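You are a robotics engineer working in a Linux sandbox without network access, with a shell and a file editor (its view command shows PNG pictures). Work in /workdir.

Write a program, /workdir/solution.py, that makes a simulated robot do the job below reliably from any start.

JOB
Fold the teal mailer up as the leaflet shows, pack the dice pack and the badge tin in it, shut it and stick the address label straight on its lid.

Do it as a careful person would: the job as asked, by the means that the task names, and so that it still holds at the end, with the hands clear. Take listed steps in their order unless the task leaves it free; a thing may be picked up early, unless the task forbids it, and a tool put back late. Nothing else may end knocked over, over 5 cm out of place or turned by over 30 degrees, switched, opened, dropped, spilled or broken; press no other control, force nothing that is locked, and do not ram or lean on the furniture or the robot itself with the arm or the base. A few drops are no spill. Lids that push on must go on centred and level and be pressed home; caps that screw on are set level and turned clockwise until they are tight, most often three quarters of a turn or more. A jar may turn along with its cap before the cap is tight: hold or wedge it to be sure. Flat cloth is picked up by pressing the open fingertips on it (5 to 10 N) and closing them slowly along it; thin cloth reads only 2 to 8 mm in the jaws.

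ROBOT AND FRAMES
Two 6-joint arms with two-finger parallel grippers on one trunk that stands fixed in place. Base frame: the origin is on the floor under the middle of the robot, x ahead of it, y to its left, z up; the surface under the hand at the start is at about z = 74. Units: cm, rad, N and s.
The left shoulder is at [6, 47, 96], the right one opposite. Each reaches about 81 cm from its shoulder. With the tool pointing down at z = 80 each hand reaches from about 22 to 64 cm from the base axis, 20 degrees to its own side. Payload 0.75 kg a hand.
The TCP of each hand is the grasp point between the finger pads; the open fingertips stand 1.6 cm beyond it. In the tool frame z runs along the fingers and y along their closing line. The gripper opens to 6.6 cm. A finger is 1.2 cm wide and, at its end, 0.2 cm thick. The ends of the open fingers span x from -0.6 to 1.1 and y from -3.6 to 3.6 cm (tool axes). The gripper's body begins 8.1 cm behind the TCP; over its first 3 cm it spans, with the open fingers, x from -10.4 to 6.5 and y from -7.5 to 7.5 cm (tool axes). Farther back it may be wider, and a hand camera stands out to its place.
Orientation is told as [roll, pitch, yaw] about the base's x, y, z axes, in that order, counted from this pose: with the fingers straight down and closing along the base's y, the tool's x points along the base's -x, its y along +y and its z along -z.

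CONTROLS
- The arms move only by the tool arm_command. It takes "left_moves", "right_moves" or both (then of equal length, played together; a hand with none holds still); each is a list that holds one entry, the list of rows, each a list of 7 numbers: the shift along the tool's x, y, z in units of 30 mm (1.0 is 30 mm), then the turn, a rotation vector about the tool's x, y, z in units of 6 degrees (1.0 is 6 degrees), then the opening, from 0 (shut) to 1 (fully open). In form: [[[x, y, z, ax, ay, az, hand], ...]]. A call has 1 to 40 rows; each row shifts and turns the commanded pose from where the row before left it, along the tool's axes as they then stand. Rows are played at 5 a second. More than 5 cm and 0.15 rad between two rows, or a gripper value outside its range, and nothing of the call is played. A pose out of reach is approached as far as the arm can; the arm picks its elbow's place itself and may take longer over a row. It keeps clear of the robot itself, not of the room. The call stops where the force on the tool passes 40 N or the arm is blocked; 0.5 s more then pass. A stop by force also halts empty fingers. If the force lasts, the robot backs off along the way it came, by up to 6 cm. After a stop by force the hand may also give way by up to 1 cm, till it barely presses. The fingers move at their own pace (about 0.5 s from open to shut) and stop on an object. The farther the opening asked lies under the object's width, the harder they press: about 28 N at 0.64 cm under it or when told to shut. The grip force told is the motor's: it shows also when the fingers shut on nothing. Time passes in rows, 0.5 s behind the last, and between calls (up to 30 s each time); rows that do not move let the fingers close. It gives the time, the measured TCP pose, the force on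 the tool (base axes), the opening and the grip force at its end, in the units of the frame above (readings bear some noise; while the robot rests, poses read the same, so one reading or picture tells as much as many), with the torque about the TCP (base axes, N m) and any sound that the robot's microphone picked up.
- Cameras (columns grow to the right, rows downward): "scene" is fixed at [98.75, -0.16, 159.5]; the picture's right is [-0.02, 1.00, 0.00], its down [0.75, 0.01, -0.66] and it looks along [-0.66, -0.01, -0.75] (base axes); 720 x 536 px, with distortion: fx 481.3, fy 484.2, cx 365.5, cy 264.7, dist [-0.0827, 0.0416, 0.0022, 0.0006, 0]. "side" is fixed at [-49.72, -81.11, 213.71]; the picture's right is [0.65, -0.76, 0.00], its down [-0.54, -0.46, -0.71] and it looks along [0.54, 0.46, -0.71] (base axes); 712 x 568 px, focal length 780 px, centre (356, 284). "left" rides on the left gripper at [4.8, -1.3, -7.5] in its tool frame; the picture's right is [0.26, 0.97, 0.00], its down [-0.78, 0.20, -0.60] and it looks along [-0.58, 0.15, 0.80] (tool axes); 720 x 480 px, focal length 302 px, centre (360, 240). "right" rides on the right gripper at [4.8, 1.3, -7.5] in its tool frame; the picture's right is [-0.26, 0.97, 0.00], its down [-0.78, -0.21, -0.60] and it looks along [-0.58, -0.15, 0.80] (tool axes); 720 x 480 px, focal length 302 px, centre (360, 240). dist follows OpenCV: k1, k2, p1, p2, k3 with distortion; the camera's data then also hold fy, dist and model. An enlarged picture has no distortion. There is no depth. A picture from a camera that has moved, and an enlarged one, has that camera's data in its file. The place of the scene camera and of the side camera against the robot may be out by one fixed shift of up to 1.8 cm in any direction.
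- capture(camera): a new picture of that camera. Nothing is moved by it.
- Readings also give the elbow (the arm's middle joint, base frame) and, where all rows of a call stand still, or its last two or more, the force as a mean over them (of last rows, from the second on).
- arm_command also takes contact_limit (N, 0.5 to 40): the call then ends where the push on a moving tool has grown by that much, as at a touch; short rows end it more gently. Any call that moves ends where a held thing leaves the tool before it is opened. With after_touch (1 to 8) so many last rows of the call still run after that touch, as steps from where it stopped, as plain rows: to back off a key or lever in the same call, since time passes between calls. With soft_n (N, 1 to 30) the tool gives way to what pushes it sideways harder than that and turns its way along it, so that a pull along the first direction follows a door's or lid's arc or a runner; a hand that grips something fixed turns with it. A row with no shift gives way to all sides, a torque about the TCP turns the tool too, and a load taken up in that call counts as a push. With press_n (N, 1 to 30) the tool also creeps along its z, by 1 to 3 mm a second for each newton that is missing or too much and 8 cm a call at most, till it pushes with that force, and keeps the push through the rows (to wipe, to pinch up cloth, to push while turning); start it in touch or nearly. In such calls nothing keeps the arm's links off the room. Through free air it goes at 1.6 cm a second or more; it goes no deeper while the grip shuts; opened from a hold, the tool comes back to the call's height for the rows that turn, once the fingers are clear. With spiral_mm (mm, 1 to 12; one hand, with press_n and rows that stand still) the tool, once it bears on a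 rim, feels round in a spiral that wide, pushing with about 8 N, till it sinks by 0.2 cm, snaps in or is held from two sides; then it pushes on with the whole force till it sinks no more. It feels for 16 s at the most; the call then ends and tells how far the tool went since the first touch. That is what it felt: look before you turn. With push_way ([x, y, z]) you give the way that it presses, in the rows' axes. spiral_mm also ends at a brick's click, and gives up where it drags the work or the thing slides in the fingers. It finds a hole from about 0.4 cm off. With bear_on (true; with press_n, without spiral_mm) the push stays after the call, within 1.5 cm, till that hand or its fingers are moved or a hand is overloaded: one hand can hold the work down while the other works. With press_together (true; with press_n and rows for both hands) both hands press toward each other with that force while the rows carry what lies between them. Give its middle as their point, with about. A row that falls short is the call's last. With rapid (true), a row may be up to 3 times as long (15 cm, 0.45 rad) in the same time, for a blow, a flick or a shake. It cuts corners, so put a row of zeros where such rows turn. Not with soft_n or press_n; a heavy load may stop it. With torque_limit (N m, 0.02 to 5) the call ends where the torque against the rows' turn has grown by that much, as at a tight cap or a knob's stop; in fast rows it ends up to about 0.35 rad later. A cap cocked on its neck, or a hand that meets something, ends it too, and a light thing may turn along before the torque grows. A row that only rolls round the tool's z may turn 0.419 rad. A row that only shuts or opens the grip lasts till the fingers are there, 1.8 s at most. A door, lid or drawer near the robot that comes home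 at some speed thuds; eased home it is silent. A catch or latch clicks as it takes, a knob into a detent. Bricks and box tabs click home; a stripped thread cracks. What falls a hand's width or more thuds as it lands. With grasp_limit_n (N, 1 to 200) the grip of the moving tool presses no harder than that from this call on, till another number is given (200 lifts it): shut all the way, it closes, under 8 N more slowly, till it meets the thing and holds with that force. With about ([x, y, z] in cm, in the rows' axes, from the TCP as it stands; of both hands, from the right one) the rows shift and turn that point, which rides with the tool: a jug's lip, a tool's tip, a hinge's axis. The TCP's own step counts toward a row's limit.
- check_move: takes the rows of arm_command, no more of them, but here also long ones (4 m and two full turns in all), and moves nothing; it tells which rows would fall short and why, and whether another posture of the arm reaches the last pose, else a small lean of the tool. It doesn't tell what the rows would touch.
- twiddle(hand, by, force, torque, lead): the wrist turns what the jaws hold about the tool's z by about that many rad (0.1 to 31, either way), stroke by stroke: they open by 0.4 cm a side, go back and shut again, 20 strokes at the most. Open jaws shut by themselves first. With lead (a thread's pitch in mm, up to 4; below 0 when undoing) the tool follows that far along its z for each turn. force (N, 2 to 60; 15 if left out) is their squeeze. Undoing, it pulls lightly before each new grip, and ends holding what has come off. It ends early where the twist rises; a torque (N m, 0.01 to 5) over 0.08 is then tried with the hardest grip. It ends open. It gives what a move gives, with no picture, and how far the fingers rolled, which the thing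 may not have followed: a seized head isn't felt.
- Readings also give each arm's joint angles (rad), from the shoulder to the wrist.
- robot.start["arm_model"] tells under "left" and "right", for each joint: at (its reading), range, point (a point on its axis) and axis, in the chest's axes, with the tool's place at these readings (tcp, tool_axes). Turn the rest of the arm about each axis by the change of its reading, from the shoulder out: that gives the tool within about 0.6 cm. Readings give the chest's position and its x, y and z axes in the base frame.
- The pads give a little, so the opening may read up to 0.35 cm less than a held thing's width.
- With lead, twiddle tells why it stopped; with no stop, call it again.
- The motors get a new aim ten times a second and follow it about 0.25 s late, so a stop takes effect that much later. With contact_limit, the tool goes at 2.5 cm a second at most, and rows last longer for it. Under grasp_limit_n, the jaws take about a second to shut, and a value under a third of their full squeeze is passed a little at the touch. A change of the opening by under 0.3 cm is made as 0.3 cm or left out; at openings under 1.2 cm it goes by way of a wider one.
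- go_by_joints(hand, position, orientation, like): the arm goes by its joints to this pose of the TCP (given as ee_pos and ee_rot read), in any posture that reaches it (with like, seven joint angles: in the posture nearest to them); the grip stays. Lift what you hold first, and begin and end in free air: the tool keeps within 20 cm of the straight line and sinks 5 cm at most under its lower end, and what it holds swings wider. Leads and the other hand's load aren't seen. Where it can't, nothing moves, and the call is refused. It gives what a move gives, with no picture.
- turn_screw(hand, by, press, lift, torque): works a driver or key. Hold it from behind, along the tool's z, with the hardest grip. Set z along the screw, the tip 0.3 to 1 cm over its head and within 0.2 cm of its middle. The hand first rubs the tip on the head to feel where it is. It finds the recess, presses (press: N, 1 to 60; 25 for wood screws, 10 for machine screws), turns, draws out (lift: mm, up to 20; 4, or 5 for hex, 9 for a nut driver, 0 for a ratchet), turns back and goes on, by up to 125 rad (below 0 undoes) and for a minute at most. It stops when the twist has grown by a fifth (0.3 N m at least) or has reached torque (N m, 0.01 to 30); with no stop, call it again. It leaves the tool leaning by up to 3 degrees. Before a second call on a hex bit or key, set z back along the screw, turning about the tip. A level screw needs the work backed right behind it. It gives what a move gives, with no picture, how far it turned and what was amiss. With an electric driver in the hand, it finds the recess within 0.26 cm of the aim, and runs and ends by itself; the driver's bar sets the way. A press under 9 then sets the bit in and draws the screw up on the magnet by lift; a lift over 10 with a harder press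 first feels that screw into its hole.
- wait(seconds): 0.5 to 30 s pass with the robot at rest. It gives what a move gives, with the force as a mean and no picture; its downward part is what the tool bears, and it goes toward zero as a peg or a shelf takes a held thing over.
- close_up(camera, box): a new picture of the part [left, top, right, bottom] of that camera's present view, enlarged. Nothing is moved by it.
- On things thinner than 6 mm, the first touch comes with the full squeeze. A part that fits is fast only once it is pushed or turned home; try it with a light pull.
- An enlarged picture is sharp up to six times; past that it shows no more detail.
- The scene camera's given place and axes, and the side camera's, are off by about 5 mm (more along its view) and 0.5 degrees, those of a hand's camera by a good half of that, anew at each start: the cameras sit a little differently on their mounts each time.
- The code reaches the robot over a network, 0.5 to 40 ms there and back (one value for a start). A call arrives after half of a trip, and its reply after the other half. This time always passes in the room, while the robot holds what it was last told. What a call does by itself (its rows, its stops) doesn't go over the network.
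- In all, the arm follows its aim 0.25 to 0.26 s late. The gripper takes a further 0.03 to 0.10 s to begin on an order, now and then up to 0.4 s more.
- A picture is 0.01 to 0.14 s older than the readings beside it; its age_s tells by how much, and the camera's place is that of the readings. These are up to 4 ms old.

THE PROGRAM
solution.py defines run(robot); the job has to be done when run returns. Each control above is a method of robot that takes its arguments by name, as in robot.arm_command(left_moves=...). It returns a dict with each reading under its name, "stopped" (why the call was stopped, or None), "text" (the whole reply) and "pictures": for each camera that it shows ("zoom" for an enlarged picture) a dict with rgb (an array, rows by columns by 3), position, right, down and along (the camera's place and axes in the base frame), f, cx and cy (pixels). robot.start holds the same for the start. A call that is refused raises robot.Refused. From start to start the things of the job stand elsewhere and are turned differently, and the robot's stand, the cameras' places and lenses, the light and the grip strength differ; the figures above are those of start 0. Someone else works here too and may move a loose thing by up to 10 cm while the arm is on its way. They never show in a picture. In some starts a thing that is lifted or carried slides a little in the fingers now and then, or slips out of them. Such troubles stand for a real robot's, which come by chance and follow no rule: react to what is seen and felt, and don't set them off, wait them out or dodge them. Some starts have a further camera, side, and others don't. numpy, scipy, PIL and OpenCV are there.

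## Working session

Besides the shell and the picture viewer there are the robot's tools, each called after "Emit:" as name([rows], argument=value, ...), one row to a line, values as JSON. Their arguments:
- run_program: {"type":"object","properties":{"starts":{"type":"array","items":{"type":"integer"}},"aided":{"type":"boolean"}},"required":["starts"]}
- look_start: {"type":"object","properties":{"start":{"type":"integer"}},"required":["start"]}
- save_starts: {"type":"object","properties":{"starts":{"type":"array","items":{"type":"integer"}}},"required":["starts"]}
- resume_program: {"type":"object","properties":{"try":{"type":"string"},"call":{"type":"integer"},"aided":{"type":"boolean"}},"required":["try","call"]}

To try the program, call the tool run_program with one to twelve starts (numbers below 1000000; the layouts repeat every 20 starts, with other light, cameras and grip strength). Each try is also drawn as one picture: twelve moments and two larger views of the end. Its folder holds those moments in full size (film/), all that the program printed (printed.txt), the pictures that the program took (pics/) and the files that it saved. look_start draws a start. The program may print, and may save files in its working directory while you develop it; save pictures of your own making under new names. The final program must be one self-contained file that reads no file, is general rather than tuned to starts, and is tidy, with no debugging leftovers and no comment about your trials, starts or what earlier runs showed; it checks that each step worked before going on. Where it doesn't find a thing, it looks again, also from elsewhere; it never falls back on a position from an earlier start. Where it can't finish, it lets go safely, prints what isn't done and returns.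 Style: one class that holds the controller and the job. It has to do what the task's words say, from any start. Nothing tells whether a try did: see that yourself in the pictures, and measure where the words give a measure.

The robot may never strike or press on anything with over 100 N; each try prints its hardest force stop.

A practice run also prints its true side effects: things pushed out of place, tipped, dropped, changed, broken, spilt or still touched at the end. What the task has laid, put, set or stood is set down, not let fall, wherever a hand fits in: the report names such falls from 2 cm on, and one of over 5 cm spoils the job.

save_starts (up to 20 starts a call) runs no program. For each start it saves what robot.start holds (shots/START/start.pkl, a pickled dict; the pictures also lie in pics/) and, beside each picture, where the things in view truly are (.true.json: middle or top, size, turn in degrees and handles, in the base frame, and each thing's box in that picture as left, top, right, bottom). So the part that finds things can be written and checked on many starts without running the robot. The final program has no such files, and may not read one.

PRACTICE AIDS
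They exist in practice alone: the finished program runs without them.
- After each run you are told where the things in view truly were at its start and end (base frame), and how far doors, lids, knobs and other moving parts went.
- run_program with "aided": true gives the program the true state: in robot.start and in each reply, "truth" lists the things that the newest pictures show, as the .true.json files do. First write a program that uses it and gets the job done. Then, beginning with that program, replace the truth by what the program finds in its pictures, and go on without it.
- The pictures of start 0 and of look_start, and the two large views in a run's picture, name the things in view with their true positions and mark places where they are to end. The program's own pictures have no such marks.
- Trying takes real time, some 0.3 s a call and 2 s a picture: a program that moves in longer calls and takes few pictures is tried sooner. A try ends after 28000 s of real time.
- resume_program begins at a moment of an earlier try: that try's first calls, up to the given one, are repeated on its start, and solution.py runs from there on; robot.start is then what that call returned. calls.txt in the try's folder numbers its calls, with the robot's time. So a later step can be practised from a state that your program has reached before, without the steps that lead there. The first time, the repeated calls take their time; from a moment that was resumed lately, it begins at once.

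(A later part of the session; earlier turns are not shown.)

```bash
cd /workdir && cat dev/e7.py dev/e13.py dev/e15.py
```

```text
Z=np.array([0,0,1.])
def hand(s): return 'right' if s>0 else 'left'
def inw(s,lean,roll=0): return tool(lean,180 if s>0 else 0,roll)
def unflip(c):
    for h in H:
        if c.q[h][4]<0:
            c.mv(**{h:[K(c.want(h)+[0,0,8])]})
            q=ik(h,[33,-24.*SG[h],98],R0); c.call('go_by_joints',hand=h,position=[33,-24.*SG[h],98],orientation=[0,0,0],like=list(map(float,np.insert(q,2,0))))
            c.cmd[h]=(np.array([33,-24.*SG[h],98]),R0); c.q[h]=c.joints(h); log('unflip',c.q[h])
def drag(c,goal,X=17.5,Y=0,lean=30):
    c.mv(**{hand(s):[K((s*(X+2),Y,8),inw(s,lean),0,side=0),K((s*X,Y,1.5)),K((s*X,Y,.35),n=2),K(F=(0,0,-5))] for s in(-1,1)})
    P={s:c.pt(hand(s))*[1,1,0]+Z*.35 for s in(-1,1)}
    o,B=c.B(); d=B.T@np.r_[np.array(goal[:2])-c.box[:2],0]; a=goal[2]-c.box[2]; n=int(max(2,np.linalg.norm(d)/.8,abs(a)/.06))
    c.mv(**{hand(s):[K(d*u+rz(a*u)@P[s],rz(a*u)@inw(s,lean)) for u in np.arange(1,n+1)/n] for s in(-1,1)})
    c.box=np.array(goal,float)
    for h in H: c.F[h]=np.array([0,0,-5.])
    for i in range(4):
        e={s:(P[s]-c.pt(hand(s)))*[1,1,0] for s in(-1,1)}; log('drag err',e[-1],e[1])
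        if max(np.linalg.norm(v) for v in e.values())<.4: break
        c.mv(**{hand(s):[K(F=c.F[hand(s)]+1.5*e[s],n=2)] for s in(-1,1)})
    c.mv(**{hand(s):[K(F=(0,0,-5),n=2),K(F=0),K(P[s]+Z*1.2,n=2),K(P[s]+[s*3,0,7])] for s in(-1,1)})
    c.tr('dragged',sync=True)
def hold(c,s,p,lean=35,F=15,R=None,up=7):
    h=hand(s); R=inw(s,lean) if R is None else R; c.mv(**{h:[K((*p,up),R,0,side=0),K((*p,1.3)),K((*p,.32),n=3),K(F=(0,0,-F))]})
def unhold(c,s,up=7):
    h=hand(s); p=c.want(h); c.mv(**{h:[K(F=(0,0,-4),n=2),K(F=0),K(p+Z,n=2),K(p+Z*up)]})
def pry(c,h,hinge,d,L,top=40,lean=18,N=4,g=.7,R=None,up=4,D=8,rows=4):
    """hinge point, d = horizontal unit vector from edge toward hinge; ends holding the edge up"""
    hinge=np.array(hinge,float); d=np.array(d,float); az=np.degrees(np.arctan2(d[1],d[0]))
    R=tool(lean,az,az if abs(az)<100 else az-180) if R is None else R; e=hinge-d*L
    arc=lambda a:K(hinge-d*(L+.1)*np.cos(a)+Z*(L+.1)*np.sin(a),F=N*(d*np.cos(a)-Z*np.sin(a)))
    c.mv(**{h:[K(e-d*1+Z*up,R,g,side=low(R)),K(e-d*.8+Z*.6),K(e-d*.5,n=2,F=-2*Z),K(e-d*.1,F=d*N-2*Z,n=2),K(F=d*N-D*Z,n=2)]})
    c.mv(**{h:[K(F=d*N-Z,n=2)]+[arc(a) for a in np.radians(np.linspace(0,top,rows+1)[1:])]+[K(n=1),K(e-d*.5+Z*L*np.sin(np.radians(top)),F=0),K(e-d*1.5+Z*up)]},step=5)
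def mark(c,t): log('MARK',t,c.n)
def ori(s,a,b=0,roll=0):
    """tip points inward by a, toward the lid by b; roll as for the left hand"""
    return Ry(s*a)@Rx(b)@Rz(90-s*roll)@R0
def wall_up(c,s):
    h=hand(s); n='LR'[s>0]; c.busy=['outer'+n,'top'+n,'inner'+n]; P=lambda x,z,y=-1:(s*x,y,z); V=lambda x,z:np.array([-s*x,0,z])
    A=lambda th,r:P(9.33+r*np.cos(np.radians(th)),.15+r*np.sin(np.radians(th)))
    pry(c,h,(s*9.33,0,0),(-s,0,0),12.24,top=48,N=3,R=ori(s,18),rows=9,up=5); c.tr('pried',('scene',h),sync=True)
    if c.seen.get(n.lower()+'ow',0)<8: raise Stop('no set')
    R=ori(s,50); c.mv(**{h:[K(P(25,4),R,.9,side=low(R)),K(P(24,1.5)),K(P(21,1),n=3),K(P(19.5,1.3),F=V(.3,.3),n=2)]}); c.sb(h); c.tr('under')
    for p,a,b,g in((P(17.3,2.2),50,0,.7),(A(33,6.3),50,0,.4),(A(55,6.2),32,0,.3),(A(72,6.2),15,15,.3),(A(89,6.2),-3,25,.3)):
        c.mv(**{h:[K(p,ori(s,a,b),g,F=V(np.cos(np.radians(a)),np.sin(np.radians(a))),n=3)]}); c.sb(h); c.tr(a)
    c.call('wait',seconds=2); mark(c,'outer up')
def top_fold(c,s):
    h=hand(s); P=lambda x,z,y=-1:(s*x,y,z); A=lambda th,r:P(9.33+r*np.cos(np.radians(th)),.15+r*np.sin(np.radians(th)))
    c.mv(**{h:[K(A(78,6.15),ori(s,5,22),F=0,n=3)]}); c.mv(**{h:[K(A(80,6.15),g=0,side=0,n=4),K(n=3)]}); c.sb(h); c.tr('clamp',('scene',h))
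    for th,a in((68,-10),(58,-25),(50,-42)):
        c.mv(**{h:[K(A(th,6.15),ori(s,a,22),n=4)]}); c.sb(h); c.tr(a)
    c.call('wait',seconds=2); c.tr('held')
    c.mv(**{h:[K(A(50,6.15),ori(s,-12,22)),K(g=.4,n=3),K(P(12.3,12.5,-3),ori(s,0,20))]}); c.tr('free',sync=True); mark(c,'top folded')
def curl(c,s):
    h=hand(s); P=lambda x,z,y=-1:(s*x,y,z); V=lambda x,z:np.array([-s*x,0,z])
    R=ori(s,20,16); c.mv(**{h:[K(P(15,13),R,1.,side=-low(R)),K(P(14.5,10))]})
    for x,z,a,b,g,F in((11,9.8,20,16,1,(.5,0)),(8,9,18,20,1,(.8,-.3)),(6,7.5,16,23,1,(.5,-.8)),(4.8,5.8,14,25,1,(0,-1.5)),(5,4,12,26,.9,(-.7,-2)),(6.2,2.7,8,26,.62,(-1.5,-1.5)),(7.5,2.2,3,26,.38,(-1,-1))):
        c.mv(**{h:[K(P(x,z),ori(s,a,b),g,F=V(*F),n=3)]}); c.sb(h); c.tr((x,z))
    mark(c,'straddled')
    c.mv(**{h:[K(P(9,2.3),ori(s,0,26),.25,F=0,side=0,n=3)]}); c.tr('near')
    r=c.mv(**{h:[K(g=0,n=4),K(n=3)]}); c.sb(h); c.tr('squeezed',('scene',h))
    c.mv(**{h:[K(g=.5,n=3),K(P(9,9,-3))]}); c.tr('released',('scene',h))
def run(robot):
    c=start(robot)
    try:
        c.ang={'front':71,'back':62,'wingL':18,'fearL':83,'bearL':78}
        unhold(c,1,4); c.mv(right=[K((16,-4,9))]); c.sw(right=K((12,-2,8),ori(1,28,0,90))); hold(c,1,(6.5,-1),F=15,up=4,R=ori(1,28,0,90))
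        c.sw(left=K((-23,0,7),ori(-1,18),.7,side=0))
        wall_up(c,-1); top_fold(c,-1); curl(c,-1)
    except Exception as e: log('EXC',repr(e))
    finally: c.keep()
def side(s,lean,az,roll): return tool(lean,az,roll) if s<0 else tool(lean,180-az,-roll)
def flap(name,a,p,yaw,up):
    Q,o=frames(a)[name]; z=np.array([np.cos(np.radians(yaw)),np.sin(np.radians(yaw)),0])
    return o+Q@[*p,.15],Q@frame(z,[0,up,0])
def scoop(c,edge,t,R,deep=1.5):
    h='left'; d=unit(R[:,2]*[1,1,0]); p=np.array(edge)+d*deep
    c.sw(left=K(p-d*3.5+Z*6,R,.4,side=low(R)))
    c.mv(left=[K(p-d*3.3+Z*1),K(p-d*3+Z*.45,n=2),K(p+Z*.45,n=5),K(p+Z*1),K(t+[0,0,-.2],n=3),K(t,g=0,n=5),K(n=3)]); c.side[h]=0; c.sb(h,'pinch'); c.tr('pinch')
def arc(end,X,a,r,off=0):
    u=np.radians(a); n=np.array([0,-end*np.sin(u),np.cos(u)]); return np.array([X,end*(5.4+r*np.cos(u)),.15+r*np.sin(u)])-off*n,n
def back_wall(c):
    h='left'; c.ang={}; c.busy=['wingL']
    hold(c,1,(4,16),F=18)
    pry(c,h,(-8.22,17.6,0),(1,0,0),4.92,top=42,N=5.5); c.tr('pried',sync=True)
    wing=lambda th,d:flap('wingL',{'back':th,'lid':d-th,'wingL':np.interp(d,[0,60],[40,8])},(-11.4,18),-18,1)
    scoop(c,(-13.1,18.5,0),*wing(0,0))
    unhold(c,1); hold(c,1,(17,0),22,16); mark(c,'pinched'); c.busy=['wingL','lid','tuck','back']
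    back_pull(c)
def back_pull(c):
    h='left'; c.busy=['wingL','lid','tuck','back']; c.ang={}
    wing=lambda th,w:flap('wingL',{'back':th,'wingL':w},(-11.4,18),-18,1)
    c.mv(left=[K(*wing(th,np.interp(th,[0,60],[40,8]))) for th in np.linspace(0,135,26)[1:]]); c.sb(h); c.tr(135); c.call('wait',seconds=5); c.tr('',('scene','right'))
    c.mv(left=[K(*wing(th,w)) for th,w in((125,4),(115,0),(105,-12),(95,-22),(85,-22),(76,-5))])
    t,R=wing(76,-5); c.mv(left=[K(g=.5,n=4),K(t-R[:,2]*6)]); c.tr('released',('scene','right')); c.ang={'back':68}; c.busy=[]; mark(c,'back set')
def back_press(c):
    h='left'; X=-4; P=lambda a,r=4.8:arc(1,X,a,r)[0]; N=lambda a:arc(1,X,a,1)[1]; R=ori(-1,28,-8)
    c.sw(left=K((-19,15,16),ori(-1,40,-8),0,side=0)); c.mv(left=[K((X-3,16,17),R)]); c.busy=['wingL','lid','tuck','back']
    c.mv(left=[K((X,4,14)),K(P(115,9)),K(P(128,6),F=N(128)*1.5)]+[K(P(a),F=N(a)*F,n=3) for a,F in((135,2.5),(142,4))]); squash(c,P,N)
    c.mv(left=[K(P(140),F=0),K(P(125,7)),K((X,5,14)),K((X-3,14,17)),K((-19,14,16),ori(-1,40,-8))]); c.ang['back']=87; c.busy=[]
    unhold(c,1); c.tr('end',('scene','right'),sync=True); mark(c,'back done')
def squash(c,P,N):
    h='left'; cams=('scene','right'); c.sb(h); c.tr('ploughed',cams)
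    c.mv(left=[K(P(151),F=N(150)*8,n=12)]); c.sb(h,c.last['left_ft_force']); c.tr('pressed',cams)
    for i in range(2): c.call('wait',seconds=4); c.sb(h,c.last['left_ft_force']); c.tr('over',cams)
def to_p2(c):
    c.sw(left=K((-20,0,10),inw(-1,20),0,side=0)); drag(c,(42,1,-np.pi/2),15,-2,20); mark(c,'P2')
def front_wall(c):
    h='left'; X=6
    hold(c,1,(3,-3),F=16,R=inw(1,40,110)); c.busy=['front','fearL','fearR']
    pry(c,h,(-9,-8,0),(1,0,0),4.9,top=45,N=3,R=tool(18,0,0),rows=5); c.tr('pried',sync=True)
    ear=lambda th:flap('fearL',{'front':th,'fearL':np.interp(th,[0,50],[40,30])},(-12.3,-8.6),6,1)
    scoop(c,(-13.9,-8.7,0),*ear(0))
    c.mv(left=[K(*ear(th)) for th in(*range(5,46,5),40,30)]); t,R=ear(30); c.mv(left=[K(g=.4,n=4),K(t-R[:,2]*5)]); c.tr('released',sync=True); mark(c,'front set')
    R=tool(34,58,30); P=lambda a,r=4.9:arc(-1,X,a,r)[0]; N=lambda a:arc(-1,X,a,1)[1]
    unhold(c,1,3); c.mv(right=[K((8,-4,3))]); hold(c,1,(12,0),F=16,up=4,R=tool(40,200,100))
    c.sw(left=K((-8,-13,9),tool(15,60,30),0,side=0))
    c.mv(left=[K(P(0,7.5)+Z*6,R),K(P(0,7.2)+Z*.55),K(P(8,5.3))]+[K(P(a),F=N(a)*np.interp(a,[15,45],[.5,2.2])) for a in range(15,136,8)]+[K(P(142),F=N(142)*4,n=4)]); squash(c,P,N)
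    c.mv(left=[K(P(a),F=0) for a in range(143,70,-12)]+[K(P(60,7)),K(P(60,7)+[-8,0,3])]); c.ang['front']=88; c.busy=[]; c.tr('front',sync=True); mark(c,'front done')
def ear(c,s,end):
    h=hand(s); name=('fear' if end<0 else 'bear')+'LR'[s>0]; c.busy=[name]
    def at(e,off=.5,r=3.7):
        Q,o=frames({**c.ang,name:e})[name]; return o+Q@[s*(9+r),end*(5.25+np.interp(e,[90,152],[3,1.4])),-off],Q[:,2]
    R=side(s,*((48,-5,15) if end<0 else (52,15,0)))
    c.mv(**{h:[K(at(-20,1.5,7)[0]+Z*2,R,0,side=0),K(at(-20,1.5)[0])]+[K(at(e)[0],F=at(e)[1]*np.interp(e,[0,25],[0,.8])) for e in np.linspace(0,158,14)]}); c.sb(h,name); c.tr(name)
    c.call('wait',seconds=3)
    c.mv(**{h:[K(at(e)[0],F=0) for e in np.linspace(158,75,5)[1:]]+[K(at(75,6)[0]+Z*2)]}); c.ang[name]=88; c.tr()
def left_ears(c):
    c.mv(left=[K((-14,-12,7),tool(25,60,30))]); c.sw(left=K((-17,-9,7),side(-1,48,-5,15),0))
    ear(c,-1,-1); c.mv(left=[K((-18,3,5))]); ear(c,-1,1); mark(c,'ears')
def left_wall(c):
    unhold(c,1,4); c.mv(right=[K((14,-6,10))]); c.sw(right=K((12,-3,8),ori(1,28,0,90))); hold(c,1,(6.5,-2.5),F=15,up=4,R=ori(1,28,0,90))
    c.sw(left=K((-23,0,7),ori(-1,18),.7,side=0))
    wall_up(c,-1); top_fold(c,-1); curl(c,-1)
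def run(robot):
    c=start(robot)
    try:
        c.tr('start',sync=True)
        for f in STAGES: globals()[f](c)
    except Exception as e: log('EXC',repr(e))
    finally: c.keep()
```

```bash
cd /workdir && cat dev/e17.py dev/e18.py dev/e19.py dev/e20.py
```

```text
def squash(c,P,N,end):
    h='left'; cams=('scene','right')
    def ang(): t=c.pt(h); return np.degrees(np.arctan2(t[2]-.15,end*t[1]-5.4))+2
    c.mv(left=[K(P(151),F=N(150)*7,n=10)])
    F=7
    for i in range(12):
        a=ang()
        if a>157: break
        F=min(F+.7,13); c.mv(left=[K(P(max(151,a+3)),F=N(152)*F,n=5)])
    c.sb(h,(i,round(a),c.last['left_ft_force'])); c.call('wait',seconds=1); c.tr('over',cams)
def back_press(c):
    h='left'; X=-4; P=lambda a,r=5.:arc(1,X,a,r)[0]; N=lambda a:arc(1,X,a,1)[1]; R=ori(-1,28,-8)
    c.sw(left=K((-19,15,16),ori(-1,40,-8),0,side=0)); c.mv(left=[K((X-3,16,17),R)]); c.busy=['wingL','lid','tuck','back']
    c.mv(left=[K((X,4,14)),K(P(115,9)),K(P(128,6),F=N(128)*1.5)]+[K(P(a),F=N(a)*F,n=3) for a,F in((135,2.5),(142,4))]); squash(c,P,N,1)
    c.mv(left=[K(P(140),F=0),K(P(125,7)),K((X,5,14)),K((X-3,14,17)),K((-19,14,16),ori(-1,40,-8))]); c.ang['back']=93; c.busy=[]
    unhold(c,1); c.tr('end',('scene','right'),sync=True); mark(c,'back done')
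def to_p2(c):
    c.sw(left=K((-20,0,10),inw(-1,20),0,side=0)); drag(c,(42,1,-np.pi/2),16.5,-2.5,20); c.tr('',('right',)); mark(c,'P2')
def front_set(c):
    h='left'
    hold(c,1,(3,-3),F=16,R=inw(1,40,110)); c.busy=['front','fearL','fearR']
    pry(c,h,(-9,-8,0),(1,0,0),4.9,top=45,N=3,R=tool(18,0,0),rows=5); c.tr('pried',sync=True)
    ear=lambda th:flap('fearL',{'front':th,'fearL':np.interp(th,[0,50],[40,30])},(-12.3,-8.6),6,1)
    scoop(c,(-13.9,-8.7,0),*ear(0))
    c.mv(left=[K(*ear(th)) for th in(*range(5,46,5),40,30)]); t,R=ear(30); c.mv(left=[K(g=.4,n=4),K(t-R[:,2]*5)]); c.tr('released',sync=True); mark(c,'front set')
def front_press(c):
    h='left'; X=5; R=tool(34,58,30); P=lambda a,r=5.2:arc(-1,X,a,r)[0]; N=lambda a:arc(-1,X,a,1)[1]
    unhold(c,1,3); c.mv(right=[K((8,-4,3))]); hold(c,1,(12,-1.5),F=16,up=4,R=tool(42,185,100))
    c.sw(left=K((-8,-13,9),tool(15,60,30),0,side=0))
    c.mv(left=[K(P(0,7.5)+Z*6,R),K(P(0,7.2)+Z*.55),K(P(8,5.3))]+[K(P(a),F=N(a)*np.interp(a,[15,45],[.5,2.2])) for a in range(15,136,8)]+[K(P(142),F=N(142)*4,n=4)]); c.tr('',sync=True); squash(c,P,N,-1)
    c.mv(left=[K(P(a),F=0) for a in range(143,70,-12)]+[K(P(60,7)),K(P(60,7)+[-8,0,3])]); c.ang['front']=90; c.busy=[]; c.tr('front',('scene','right'),sync=True); mark(c,'front done')
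def ear(c,s,end):
    h=hand(s); name=('fear' if end<0 else 'bear')+'LR'[s>0]; c.busy=[name]
    def at(e,off=.5,r=3.3):
        Q,o=frames({**c.ang,name:e})[name]; return o+Q@[s*(9+r),end*(5.25+np.interp(e,[90,152],[1.9,1.4])),-off],Q[:,2]
    R=side(s,*((48,-5,15) if end<0 else (52,15,0)))
    c.mv(**{h:[K((s*17,end*11,4),R,0,side=0),K((s*13,end*11,2.3)),K(at(-25,1)[0])]+[K(at(e)[0],F=at(e)[1]*np.interp(e,[0,25],[0,.8])) for e in np.linspace(0,158,14)]}); c.sb(h,name); c.tr(name,('scene',hand(-s)))
    c.call('wait',seconds=3)
    c.mv(**{h:[K(at(e)[0],F=0) for e in np.linspace(158,75,5)[1:]]+[K(at(75,6)[0]+Z*3)]}); c.ang[name]=88; c.tr('',('scene',hand(-s)))
def ears(c,s):
    h=hand(s); c.mv(**{h:[K((s*14,-12,8),side(s,25,60,30))]}); c.sw(**{h:K((s*17,-11,7),side(s,48,-5,15),0)})
    ear(c,s,-1); c.mv(**{h:[K((s*18,3,5))]}); ear(c,s,1); mark(c,'ears')
def left_ears(c): ears(c,-1)
def wall_up(c,s):
    h=hand(s); n='LR'[s>0]; c.busy=['outer'+n,'top'+n,'inner'+n]; P=lambda x,z,y=-1:(s*x,y,z); V=lambda x,z:np.array([-s*x,0,z])
    A=lambda th,r:P(9.33+r*np.cos(np.radians(th)),.15+r*np.sin(np.radians(th)))
    pry(c,h,(s*9.33,0,0),(-s,0,0),12.24,top=48,N=3,R=ori(s,18),rows=9,up=5); c.tr('pried',('scene',h),sync=True)
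    if c.seen.get(n.lower()+'ow',0)<8: raise Stop('no set')
    R=ori(s,50); c.mv(**{h:[K(P(24.5,4),R,.9,side=low(R)),K(P(23.5,1.5)),K(P(21,1),n=3),K(P(19.5,1.3),F=V(.3,.3),n=2)]+
      [K(p,ori(s,a,b),g,F=V(np.cos(np.radians(a)),np.sin(np.radians(a))),n=3) for p,a,b,g in((P(17.3,2.2),50,0,.7),(A(33,6.3),50,0,.4),(A(55,6.2),32,0,.3),(A(72,6.2),15,15,.3),(A(89,6.2),-3,25,.3))]})
    c.call('wait',seconds=2); c.tr('up'); mark(c,'outer up')
def top_fold(c,s):
    h=hand(s); P=lambda x,z,y=-1:(s*x,y,z); A=lambda th,r:P(9.33+r*np.cos(np.radians(th)),.15+r*np.sin(np.radians(th)))
    c.mv(**{h:[K(A(78,6.15),ori(s,5,22),F=0,n=3),K(A(80,6.15),g=0,side=0,n=4),K(n=3)]+[K(A(th,6.15),ori(s,a,20),n=4) for th,a in((68,-10),(58,-25),(50,-40))]})
    c.call('wait',seconds=2); c.tr('held')
    c.mv(**{h:[K(A(50,6.15),ori(s,-12,22)),K(g=.4,n=3),K(P(12.3,12.5,-3),ori(s,0,20))]}); c.tr('free',('scene',h,hand(-s)),sync=True); mark(c,'top folded')
def curl(c,s):
    h=hand(s); P=lambda x,z,y=-1:(s*x,y,z); V=lambda x,z:np.array([-s*x,0,z]); cams=('scene',hand(-s))
    R=ori(s,20,16); c.mv(**{h:[K(P(15,13),R,1.,side=-low(R)),K(P(14.5,10))]+[K(P(x,z),ori(s,a,b),g,F=V(*F),n=3) for x,z,a,b,g,F in((11,9.8,20,16,1,(.5,0)),(8,9,18,20,1,(.8,-.3)),(6,7.5,16,23,1,(.5,-.8)),(4.8,5.8,14,25,1,(0,-1.5)),(5,4,12,26,.9,(-.7,-2)),(6.2,3,8,26,.62,(-1.5,-1.5)),(7.5,3,3,26,.38,(-1,-1)))]}); c.sb(h); c.tr('',cams)
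    mark(c,'straddled')
    c.mv(**{h:[K(P(9,3.2),ori(s,0,26),.25,F=0,side=0,n=3)]})
    c.mv(**{h:[K(g=0,n=4),K(n=6)]},opt=dict(grasp_limit_n=8)); c.sb(h); c.tr('squeezed',cams)
    c.mv(**{h:[K(P(9,1.7),F=-11*Z,n=14),K(n=4)]}); c.sb(h,c.last[h+'_ft_force']); c.tr('down',cams)
    c.mv(**{h:[K(F=0,n=3),K(g=.4,n=3),K(P(9,8.5,-4))]},opt=dict(grasp_limit_n=200)); c.tr('released',cams,sync=True); mark(c,'rolled')
def seat(c,s):
    h=hand(s); P=lambda x,z,y=-1:(s*x,y,z); cams=('scene',hand(-s))
    c.mv(**{h:[K(P(8.7,8.5),ori(s,0,18),0,side=0),K(P(8.7,6.9),n=3),K(P(8.7,6.35),n=3),K(P(8.7,6.2),F=-19*Z,n=12)]}); c.sb(h); c.tr('press',cams)
    c.call('wait',seconds=4); c.sb(h,c.last[h+'_ft_force'])
    c.mv(**{h:[K(F=0,n=3),K(P(9,9,-3))]}); c.tr('seated',cams); mark(c,'seated')
def left_wall(c):
    unhold(c,1,4); c.mv(right=[K((14,-6,10))]); c.sw(right=K((12,-3,8),ori(1,32,8,90))); hold(c,1,(7,-2.5),F=15,up=4,R=ori(1,32,8,90))
    c.sw(left=K((-23,0,7),ori(-1,18),.7,side=0))
    wall_up(c,-1); top_fold(c,-1); curl(c,-1); seat(c,-1); c.ang.update(outerL=90,topL=90,innerL=90,fearL=90,bearL=90,front=88,back=88); c.busy=[]
def grip_front(c,X=6):
    R=ori(1,18,0,90); p=lambda z:np.array([X,-5.4,3.6])+R[:,2]*-(z-3.6)
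    c.mv(right=[K(p(9),R,.55,side=0),K(p(3.6),n=4),K(g=0,n=4),K(n=2),K(F=-10*Z,n=3)]); c.sb('right','front grip')
def rest(c): curl(c,-1); catch(c,-1); seat(c,-1); c.ang.update(outerL=90,topL=90,innerL=90,fearL=90,bearL=90,front=88,back=88); c.busy=[]
def left_wall(c):
    unhold(c,1,4); c.mv(right=[K((14,-3,10))]); c.sw(right=K((9,-5.4,11),ori(1,18,0,90),.55)); grip_front(c); c.tr('held',('scene','right'),sync=True); c.ang.update(front=90,back=87)
    c.sw(left=K((-23,0,7),ori(-1,18),.7,side=0))
    wall_up(c,-1); top_fold(c,-1); curl(c,-1); catch(c,-1); seat(c,-1); c.ang.update(outerL=90,topL=90,innerL=90,fearL=90,bearL=90,front=88,back=88); c.busy=[]
def curl(c,s):
    h=hand(s); P=lambda x,z,y=-1:(s*x,y,z); V=lambda x,z:np.array([-s*x,0,z]); cams=('scene',hand(-s))
    R=ori(s,20,16); c.mv(**{h:[K(P(15,13),R,1.,side=-low(R)),K(P(14.5,10))]+[K(P(x,z),ori(s,a,b),g,F=V(*F),n=3) for x,z,a,b,g,F in((11,9.8,20,16,1,(.5,0)),(8,9,18,20,1,(.8,-.3)),(6,7.5,16,23,1,(.5,-.8)),(4.8,5.8,14,25,1,(0,-1.5)),(4.6,3.8,12,26,.95,(-.7,-2)),(5.3,2.2,8,26,.78,(-1.5,-1.5)),(6.5,1.5,3,26,.55,(-1,0)))]}); c.sb(h); c.tr('',cams)
    mark(c,'straddled')
def catch(c,s):
    h=hand(s); P=lambda x,z,y=-1:(s*x,y,z); cams=('scene',hand(-s))
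    c.mv(**{h:[K(P(8.6,1.5),ori(s,0,26),.36,F=0,side=0,n=3)]}); c.sb(h); c.tr('near',cams)
    c.mv(**{h:[K(P(9,1.5),g=0,n=5),K(n=5)]}); c.sb(h,c.last[h+'_finger_force']); c.tr('squeezed',cams)
    for z,F in((1.2,8),(1,14)): c.mv(**{h:[K(P(9,z),F=-F*Z,n=6)]}); c.sb(h,(c.last[h+'_ft_force'],c.last[h+'_finger_force'])); c.tr('down',cams)
    c.mv(**{h:[K(c.pt(h),F=0,n=3),K(g=.4,n=3),K(P(9,8.5,-4))]},opt=dict(grasp_limit_n=200)); c.tr('released',cams,sync=True); mark(c,'rolled')
def carry(c,goal,hands=('left',)):
    o,B=c.B(); d=B.T@np.r_[np.array(goal[:2])-c.box[:2],0]; a=goal[2]-c.box[2]; n=int(max(2,np.linalg.norm(d)/1.2,abs(a)/.06))
    P={h:(c.want(h),c.aim(h)[1]) for h in hands}; c.moving=True
    c.mv(**{h:[K(F=-1*Z if h=='left' else None)]+[K(d*u+rz(a*u)@p,rz(a*u)@R) for u in np.arange(1,n+1)/n]+[K(F=-10*Z if h=='left' else None,n=2)] for h,(p,R) in P.items()}); c.box=np.array(goal,float)
    c.moving=False; c.sb('left','carried'); c.tr('carried',sync=True)
def grip_left(c):
    R=ori(-1,0,30); p=lambda z:np.array([-9,-1,3.8])-R[:,2]*z
    c.mv(left=[K(p(6),R,.45,side=0),K(p(0),n=4),K(g=0,n=3),K(n=2),K(F=-10*Z,n=3)]); c.sb('left','left grip')
def swap(c):
    c.mv(right=[K(F=0,n=2),K(g=.5,n=3),K(c.want('right')+[2,0,7])]); grip_left(c); c.mv(right=[K((16,-9,10))]); carry(c,(40,9,-np.pi/2)); mark(c,'P3')
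def right_ears(c): c.ang.update(fearR=-31,bearR=-38); ears(c,1)
def right_wall(c):
    c.sw(right=K((23,0,7),ori(1,18),.7,side=0)); wall_up(c,1); carry(c,(37,2,-np.pi/2),H); top_fold(c,1); curl(c,1); catch(c,1); seat(c,1); c.ang.update(outerR=90,topR=90,innerR=90,fearR=90,bearR=90); c.busy=[]
def let_go(c):
    c.mv(left=[K(F=0,n=2),K(g=.4,n=3),K(P_(-9,-4.5,10))],right=[K(P_(18,-6,14))]); c.tr('free',sync=True); mark(c,'folded')
def P_(*a): return np.array(a,float)
def pack(c):
    h='left'; T=c.tr('items'); T=T or {'dice pack':dict(centre=[39.8,39.2,74.9],yaw=-36),'badge tin':dict(centre=[49.3,39.2,74.8])}
    for name,X,w in(('badge tin',3.3,4.7),('dice pack',-3.3,3.7)):
        o,B=c.B(); t=T[name]; p=B.T@(np.array(t['centre'])+[*c.gauge[:2],0]-o); p[2]=.75; R=ori(-1,0,14,180)
        a=(t['yaw']-np.degrees(c.box[2])-90+90)%180-90 if w<4 else 0
        for k in(a,a+180):
            try: q=c.solve(h,p,Rz(k)@R,c.q[h]); log(k,q)
            except ValueError: continue
            break
        Q=Rz(k)@R; c.mv(left=[K(c.want(h)*[1,1,0]+[-4,-3,13])]); c.sw(left=K(p+Z*10,Q,1.,side=0))
        c.mv(left=[K(p+Z*3),K(p,n=4),K(n=2),K(g=0,n=4),K(n=2)]); c.sb(h,name); c.mv(left=[K(p+Z*10)])
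        c.sw(left=K((-14,-3,11),R)); e=P_(X,-.5,1.1)
        c.mv(left=[K(e+[0,-1,9]),K(e+Z*2),K(e,n=4),K(n=2)]); c.sb(h); c.mv(left=[K(g=(w+1)/6.6,n=3),K(n=2),K(e+[0,-1.5,8])]); t=c.tr('put',('scene',h)).get(name); log(t and t['centre'])
    c.mv(left=[K((-16,-5,14))]); mark(c,'packed')
def grip_tuck(c,s):
    h=hand(s); R=ori(s,20,0,90); p=lambda z:P_(s*2.5,5.4,18.6)-R[:,2]*z
    c.sw(**{h:K((s*14,-3,25),R,.8,side=0)}); c.mv(**{h:[K(p(5.5)),K(p(0),n=4),K(g=0,n=5),K(n=2),K(F=-6*Z,n=3)]}); c.sb(h,'tuck grip')
def drop_tuck(c,s):
    h=hand(s); c.mv(**{h:[K(F=0,n=2),K(g=.6,n=3),K(c.want(h)+[s*2,0,5.5]),K((s*18,0,22))]})
def wing(c,s):
    h=hand(s); name='wing'+'LR'[s>0]; c.busy=[name]
    def at(e,off=.5,r=3.5):
        Q,o=frames({**c.ang,name:e})[name]; return o+Q@[s*(8.22+r),16.6,-off],Q[:,2]
    R=side(s,55,10,15); R2=side(s,55,35,15)
    c.sw(**{h:K((s*18,5,13),R,0,side=0)})
    c.mv(**{h:[K(at(-20,2,7)[0]),K(at(-10,1.3)[0])]+[K(at(e)[0],side(s,55,np.interp(e,[60,160],[10,30]),15),F=at(e)[1]*np.interp(e,[0,20],[0,1.6])) for e in np.linspace(0,168,18)]}); c.sb(h,name); c.tr(name,('scene',h,hand(-s)))
    c.call('wait',seconds=4)
    c.mv(**{h:[K(at(e)[0],F=0) for e in np.linspace(168,80,5)[1:]]+[K(at(80,7)[0]+Z*2)]}); c.ang[name]=92; c.busy=[]; c.tr('',('scene',h),sync=True)
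def wings(c):
    c.ang.update(back=89,front=89); grip_tuck(c,1); wing(c,-1); drop_tuck(c,1); grip_tuck(c,-1); wing(c,1); mark(c,'wings')
def tuck(c):
    h='left'; c.busy=['tuck']; c.mv(right=[K((20,-3,12))]); R=ori(-1,20,0,90)
    def at(f,t):
        Q,o=frames({'back':90,'lid':f,'tuck':t})['tuck']; return o+Q@[-2.5,23.85,.15],Rx(f+t)@R
    c.mv(left=[K(*at(f,t)) for f,t in zip(np.linspace(0,-8,12),np.linspace(0,88,12))]); c.sb(h); c.tr('tuck',('scene','right')); c.call('wait',seconds=3)
    t,Q=at(-4,50); c.mv(left=[K(*at(-6,70),F=0),K(t,Q),K(g=.5,n=3),K(t-Q[:,2]*5.5)]); c.ang.update(tuck=48,lid=-3); c.busy=[]; c.tr('free',('scene','right'),sync=True); mark(c,'tuck')
```

```bash
cd /workdir && cat dev/geom.py dev/off.py dev/dry.py dev/l dev/m; ls runs | tail -5; ls start0/pics; ls shots/14 shots/14/pics
```

```text
from scipy.spatial import cKDTree
def _box(x,y,z,d=.6):
    g=np.stack(np.meshgrid(*[np.linspace(a,b,max(2,int(abs(b-a)/d)+1)) for a,b in(x,y,z)],indexing='ij'),-1); m=np.ones(g.shape[:3],bool); m[1:-1,1:-1,1:-1]=0; return g[m]
def hand_pts(h,g):
    P={}
    for s in(1,-1):
        F=[]
        for d in np.arange(0,9.7,.4):
            e=min(d,6.7); F.append(_box((-.18-.33*e,.8+.22*e),(g*3.3+.06*e,g*3.3+.25+.3*e),(1.6-d,1.6-d),.5)*[1,s,1])
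        F=np.vstack(F); P['tip%+d'%s]=F[F[:,2]>.5]; P['fing%+d'%s]=F[F[:,2]<=.5]
    P['rail']=_box((-1.8,1.8),(-7.5,7.5),(-10.8,-8.1)); P['body']=_box((-3,3),(-3,3),(-23,-10.8),1)
    P['cam']=_box((2,6.5),(1.28*SG[h]-1.5,1.28*SG[h]+1.5),(-10.5,-7.4)); P['big']=np.vstack([_box((-10.4,-6),(-2.3,2.3),(-13,-8.1)),_box((-6,-2),(-2,2),(-14,-11))])
    return P
def poly_dist(P,poly):
    A=np.array(poly,float); B=np.roll(A,-1,0); E=B-A; Q=P[:,None,:2]-A; t=np.clip((Q*E).sum(2)/(E*E).sum(1),0,1); d=np.linalg.norm(Q-t[...,None]*E,axis=2).min(1)
    y=P[:,1:2]; ins=(((A[:,1]>y)!=(B[:,1]>y))&(P[:,:1]<A[:,0]+(y-A[:,1])*E[:,0]/(E[:,1]+1e-12))).sum(1)%2==1
    return np.hypot(np.where(ins,0,d),P[:,2]-.15)-.15
def feeder(X): return np.hypot(np.maximum(X[:,1]+27,0),np.maximum(X[:,2]-81.6,0))
def clear(hands,a,box=(31,0,-np.pi/2),lim=1.):
    """hands: h->(centre tip,R,g) in box frame; returns list of close pairs"""
    out={}; W={}; F=frames(a); B=rz(box[2])
    for h,(t,R,g) in hands.items():
        W[h]={k:(v-TIP)@R.T+t for k,v in hand_pts(h,g).items()}
        for k,P in W[h].items():
            if not k.startswith('tip'):
                out[h[0],k,'table']=P[:,2].min()
                for n,(Q,o) in F.items(): out[h[0],k,n]=poly_dist((P-o)@Q,PANELS[n][3]).min()
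            X=P@B.T+[box[0],box[1],TABLE]
            out[h[0],k,'platform']=np.hypot(np.maximum(X[:,0]-18,0),np.maximum(X[:,2]-83.3,0)).min()
            out[h[0],k,'feeder']=feeder(X).min()
            out[h[0],k,'leaflet']=(62+.25*(X[:,2]-74)-X[:,0]).min()
    if len(W)==2:
        for k,P in W['left'].items():
            T=cKDTree(P)
            for j,Q in W['right'].items(): out['l',k,'r'+j]=T.query(Q)[0].min()-.3
    return {k:round(float(v),1) for k,v in out.items() if v<lim}
import os; os.chdir('/tmp'); STATE=''
for f in('lib0','kin','lib1','lib2','model','geom','e7'): exec(open(f'/workdir/dev/{f}.py').read())
def reach(h,t,R,box=(31,0,-np.pi/2),near=None):
    B=rz(box[2]); q=ik(h,np.array([box[0],box[1],TABLE])+B@(np.array(t)-R@TIP),B@R,near)
    return None if q is None else np.round(q,2).tolist()+([] if ((q>LO)&(q<HI)).all() else ['LIMIT'])
def sweep(gen,box=(31,0,-np.pi/2),lim=1.):
    best={}; near={}
    for tag,hands,a in gen:
        for k,v in clear(hands,a,box,lim).items():
            if k not in best or v<best[k][0]: best[k]=(v,tag)
        for h,(t,R,g) in hands.items():
            q=reach(h,t,R,box,near[h][-1] if h in near else None)
            if q is None: print('UNREACH',h,tag)
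            else: near.setdefault(h,[]).append(np.array(q[:6]))
    print('  ',{'/'.join(k):v for k,v in best.items()})
    for h,Q in near.items(): Q=np.array(Q); print('  ',h,Q.min(0).tolist(),Q.max(0).tolist())
def cloud(a,skip=()):
    out=[]
    for n,(Q,o) in frames(a).items():
        if n in skip: continue
        A=np.array(PANELS[n][3]); G=np.stack(np.meshgrid(np.arange(A[:,0].min(),A[:,0].max()+.3,.5),np.arange(A[:,1].min(),A[:,1].max()+.3,.5),[.15]),-1).reshape(-1,3)
        out.append(G[poly_dist(G,PANELS[n][3])<.1]@Q.T+o)
    return np.vstack(out)
_HP={}
def hpts(h,t,R,g,far=2.5,sub=3):
    k=(h,round(g,2),far,sub)
    if k not in _HP: P=np.vstack(list(hand_pts(h,g).values())); P=P[P[:,2]<1.6-far][::sub]; _HP[k]=P-TIP
    return _HP[k]@R.T+t
def score(h,poses,trees,box,cap=2.):
    """poses: list of (t,R,g); trees: matching list of KD trees"""
    m=9; jm=9; q5=9; B=rz(box[2])
    for (t,R,g) in poses:
        q=ik(h,np.array([box[0],box[1],TABLE])+B@(np.array(t)-R@TIP),B@R)
        if q is None: return -9,-9,-9,-9
        jm=min(jm,(q-LO).min(),(HI-q).min(),q[2]-.5); q5=min(q5,q[4])
    if jm<.12 or q5<.3: return -5,0,jm,q5
    for (t,R,g),T in zip(poses,trees):
        P=hpts(h,t,R,g); X=P@B.T+[box[0],box[1],TABLE]; w=np.clip((np.linalg.norm(P-t,axis=1)-g*3.3)/7,.3,1)
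        d=np.minimum.reduce([T.query(P,distance_upper_bound=4)[0]-.2,P[:,2],feeder(X),np.hypot(np.maximum(X[:,0]-18,0),np.maximum(X[:,2]-83.3,0)),62+.25*(X[:,2]-74)-X[:,0]])
        m=min(m,(d/w).min())
        if m<0: break
    return min(m,cap)+min(q5,.9)+min(jm,.3),m,jm,q5
def best(h,tips,obst,box=(40.5,0,-np.pi/2),g=0,leans=(15,25,35,45,55),azs=range(-180,180,15),rolls=range(-180,180,15),top=6,cap=2.):
    trees=[cKDTree(o) for o in obst]; trees=trees*len(tips) if len(trees)==1 else trees; out=[]
    for l in leans:
        for az in azs:
            for r in rolls:
                R=tool(l,az,r); out.append((*score(h,[(np.array(t,float),R,g) for t in tips],trees,box,cap),l,az,r))
    out.sort(reverse=True); print(h,[f'({l},{az},{r}) clr{m:.1f} jm{jm:.2f} q5={q5:.2f}' for s,m,jm,q5,l,az,r in out[:top]]); return out[0][4:]
# dry run of solution.py (built with a STATE): checks joint limits and clearance against c.ang
import os,sys,traceback
src=open('/workdir/solution.py').read(); os.chdir('/tmp'); exec(src); exec(open('/workdir/dev/geom.py').read())
LIM=float(sys.argv[1]) if len(sys.argv)>1 else .6
SEEN=set()
class Fake:
    start={h+k:v for h in H for k,v in(('_ee_pos',[30,0,100]),('_ee_rot',[0,0,0]),('_width',6.),('_ft_force',0),('_finger_force',0),('_joint angles',[0]*7))}
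def _call(s,name,**k): s.n+=1; return dict(stopped=None,text='',pictures={},truth=[])
_drive=E.drive
def drive(s,h,qs,gs,*a):
    s.dry[h]=list(zip(qs,gs)); return _drive(s,h,qs,gs,*a)
def play(s,paths,**k):
    n=max(len(v) for v in s.dry.values()); best={}; o,B=s.B(); s.n+=(n+39)//40
    line=[f.lineno for f in traceback.extract_stack() if f.name not in('play','mv','sw','swing','hold','unhold','pry')][-1]
    for i in list(range(0,n,2))+[n-1]:
        hands={}
        for h in H:
            q,g=s.dry[h][min(i,len(s.dry[h])-1)] if h in s.dry else (s.q[h],s.g[h]); p,R=s.true(h,q); hands[h]=(B.T@(p+R@TIP-o),B.T@R,g)
        for k_,v in clear(hands,getattr(s,'ang',{}),s.box,LIM).items():
            if (getattr(s,'moving',0) and k_[2] in PANELS) or k_[2] in getattr(s,'busy',()) or (k_[1].startswith('fing') and v>.15): continue
            k_=f'{k_[0]}.{k_[1][:4]}/{k_[2]}'
            if k_ not in best or v<best[k_][0]: best[k_]=(v,i)
    lim=[f'{h[0]}q{j}={q[j]:.2f}' for h in s.dry for j in range(6) for q in [max((q for q,g in s.dry[h]),key=lambda q:max(LO[j]-q[j],q[j]-HI[j]))] if min(q[j]-LO[j],HI[j]-q[j])<.2]
    lim+=[f'{h[0]}sing={m:.2f}' for h in s.dry for m in[min(abs(q[4]) for q,g in s.dry[h])] if m<.3]+[f'{h[0]}elbow={m:.2f}' for h in s.dry for m in[min(q[2] for q,g in s.dry[h])] if m<.6]
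    lim+=[f'{h[0]}jump={m:.2f}' for h in s.dry if len(s.dry[h])>1 for m in[np.abs(np.diff([q for q,g in s.dry[h]],axis=0)).max()] if m>.35]
    best={k:v for k,v in best.items() if (k,v[0]) not in SEEN}; SEEN.update((k,v[0]) for k,v in best.items())
    if best or lim: print(s.n,src.split('\n')[line-1].strip()[:36],'|',n,' '.join(f'{k}={v}@{i}' for k,(v,i) in best.items()),*lim)
    for h,v in s.dry.items(): s.g[h]=v[-1][1]
    s.dry={}; return dict(stopped=None,text='')
E.seen=type('A',(),dict(get=lambda *a:50))(); E.dry={}; C.call=_call; E.drive=drive; E.play=play; E.tr=lambda s,*a,**k:{}; E.sb=lambda s,*a,**k:None; E.pt=E.want; E.keep=lambda s:None; DRY=True
D.joints=lambda s,h:s.q[h]
_start=start
def start(r): c=_start(r); c.__dict__.pop('seen',0); c.last=Fake.start; return c
log=lambda *a:print(*a) if a[0]=='EXC' else None
run(Fake())
#!/bin/bash
d=$(ls -d /workdir/runs/* | tail -1); echo $d; sed 's/,//g; s/-0\.0\b/0/g' $d/log.txt | cut -c1-260; grep -A30 Traceback $d/printed.txt | tail -8
#!/usr/bin/env python3
import sys,glob,cv2,numpy as np,os
# usage: m run cols scale [crop=x0,y0,x1,y1] names...
d=sorted(glob.glob('/workdir/runs/*'))[-1] if sys.argv[1]=='.' else glob.glob(f'/workdir/runs/{sys.argv[1]}*')[0]
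cols=int(sys.argv[2]); w=int(sys.argv[3]); args=sys.argv[4:]; crop=None
if args[0].startswith('crop='): crop=list(map(int,args.pop(0)[5:].split(',')))
a=[]
for n in args:
    for f in sorted(glob.glob(f'{d}/{n}*.png' if '/' in n else f'{d}/pics/{n}*.png')):
        im=cv2.imread(f)
        if crop: im=im[crop[1]:crop[3],crop[0]:crop[2]]
        hh=a[0].shape[0] if a else int(w*im.shape[0]/im.shape[1])
        im=cv2.resize(im,(w,hh),interpolation=cv2.INTER_AREA if w<im.shape[1] else cv2.INTER_CUBIC); cv2.putText(im,os.path.basename(f)[:-4],(3,14),0,.5,(0,0,255),1); a.append(im)
while len(a)%cols: a.append(a[0]*0)
cv2.imwrite('/workdir/v/a.png',np.vstack([np.hstack(a[i:i+cols]) for i in range(0,len(a),cols)]))
043_start14
044_start14
045_start14
046_start14
047_start14
000_left.json
000_left.png
000_right.json
000_right.png
000_scene.json
000_scene.png
000_side.json
000_side.png
shots/14:
pics
start.pkl

shots/14/pics:
000_left.json
000_left.png
000_left.true.json
000_right.json
000_right.png
000_right.true.json
000_scene.json
000_scene.png
000_scene.true.json
000_side.json
000_side.png
000_side.true.json
```

```bash
cd /workdir && ls runs/047_start14 runs/047_start14/film; ls runs/047_start14/pics | tail -12; dev/l | tail -30
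```

```text
runs/047_start14:
calls.txt
film
film.png
log.txt
pics
printed.txt
rec.pkl
solution.py

runs/047_start14/film:
00_305s.png
01_333s.png
02_367s.png
03_373s.png
04_385s.png
05_407s.png
06_417s.png
07_426s.png
08_430s.png
09_435s.png
10_443s.png
11_449s.png
272_scene.json
272_scene.png
273_left.json
273_left.png
275_scene.json
275_scene.png
276_left.json
276_left.png
279_scene.json
279_scene.png
280_left.json
280_left.png
189 T bearR [40.9 9.5 74.2] -88.0 0 
193 T  [40.8 9.5 74.2] -88.0 0 lwt=85.7
MARK ears 193
198 T pried [40.7 9.5 74.2] -88.0 1 row=10.7 rwt=0
201 T up [40.7 9.5 74.3] -88.0 1 riw=1.3 row=88.3 rwt=2.6
MARK outer up 201
202 carried l tip [-9.63 -0.22 3.84] err [-1.05 0.58 0.04] w 0.84
203 T carried [38.3 2.8 74.2] -92.0 0 row=84.8
206 T held [38.2 2.6 74.1] -91.0 0 liw=93.6 lwt=86.9 row=51.3 rwt=77.8
210 T free [38.3 2.6 74.2] -91.0 0 rwt=42.2
MARK top folded 210
211  r tip [6.53 -0.88 1.66] err [0.03 0.12 0.16] w 3.67
213 T  [38.3 2.5 74.1] -91.0 0 rbe=-64.0 rfe=89.4 riw=74.6 row=88.4 rwt=83.5
MARK straddled 213
214  r tip [8.42 -0.87 1.78] err [-0.18 0.13 0.28] w 2.42
216 T near [38.3 2.5 74.1] -91.0 0 rbe=-65.3 riw=80.1
217 12.1 r tip [9.02 -0.71 1.77] err [0.02 0.29 0.27] w 0.88
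219 T squeezed [38.3 2.5 74.1] -90.0 0 rbe=-71.0 riw=110.2 row=90.0 rwt=69.9
220 ([2.3 1.3 18.5] 13.3) r tip [9.02 -0.74 1.69] err [0.02 0.26 0.49] w 0.88
222 T down [38.3 2.5 74.1] -90.0 0 riw=103.6 rwt=76.7
SOUND heard: click click
223 ([-1.1 -7.3 25.9] 32.7) r tip [9.0 -0.82 1.47] err [0 0.18 0.47] w 0.84
225 T down [38.3 2.5 74.1] -90.0 0 riw=100.2 rwt=80.3
228 T released [38.3 2.5 74.1] -90.0 0 riw=99.2
MARK rolled 228
229  r tip [8.8 -0.75 6.31] err [0.1 0.25 0.11] w 0.0
231 T press [38.3 2.5 74.1] -90.0 0 riw=88.9 rwt=90.4
232 [3.9 2.2 23.1] r tip [8.83 -0.8 6.23] err [0.13 0.2 0.03] w 0.0
235 T seated [38.3 2.5 74.1] -90.0 0 riw=85.6 rwt=93.7
MARK seated 235
```

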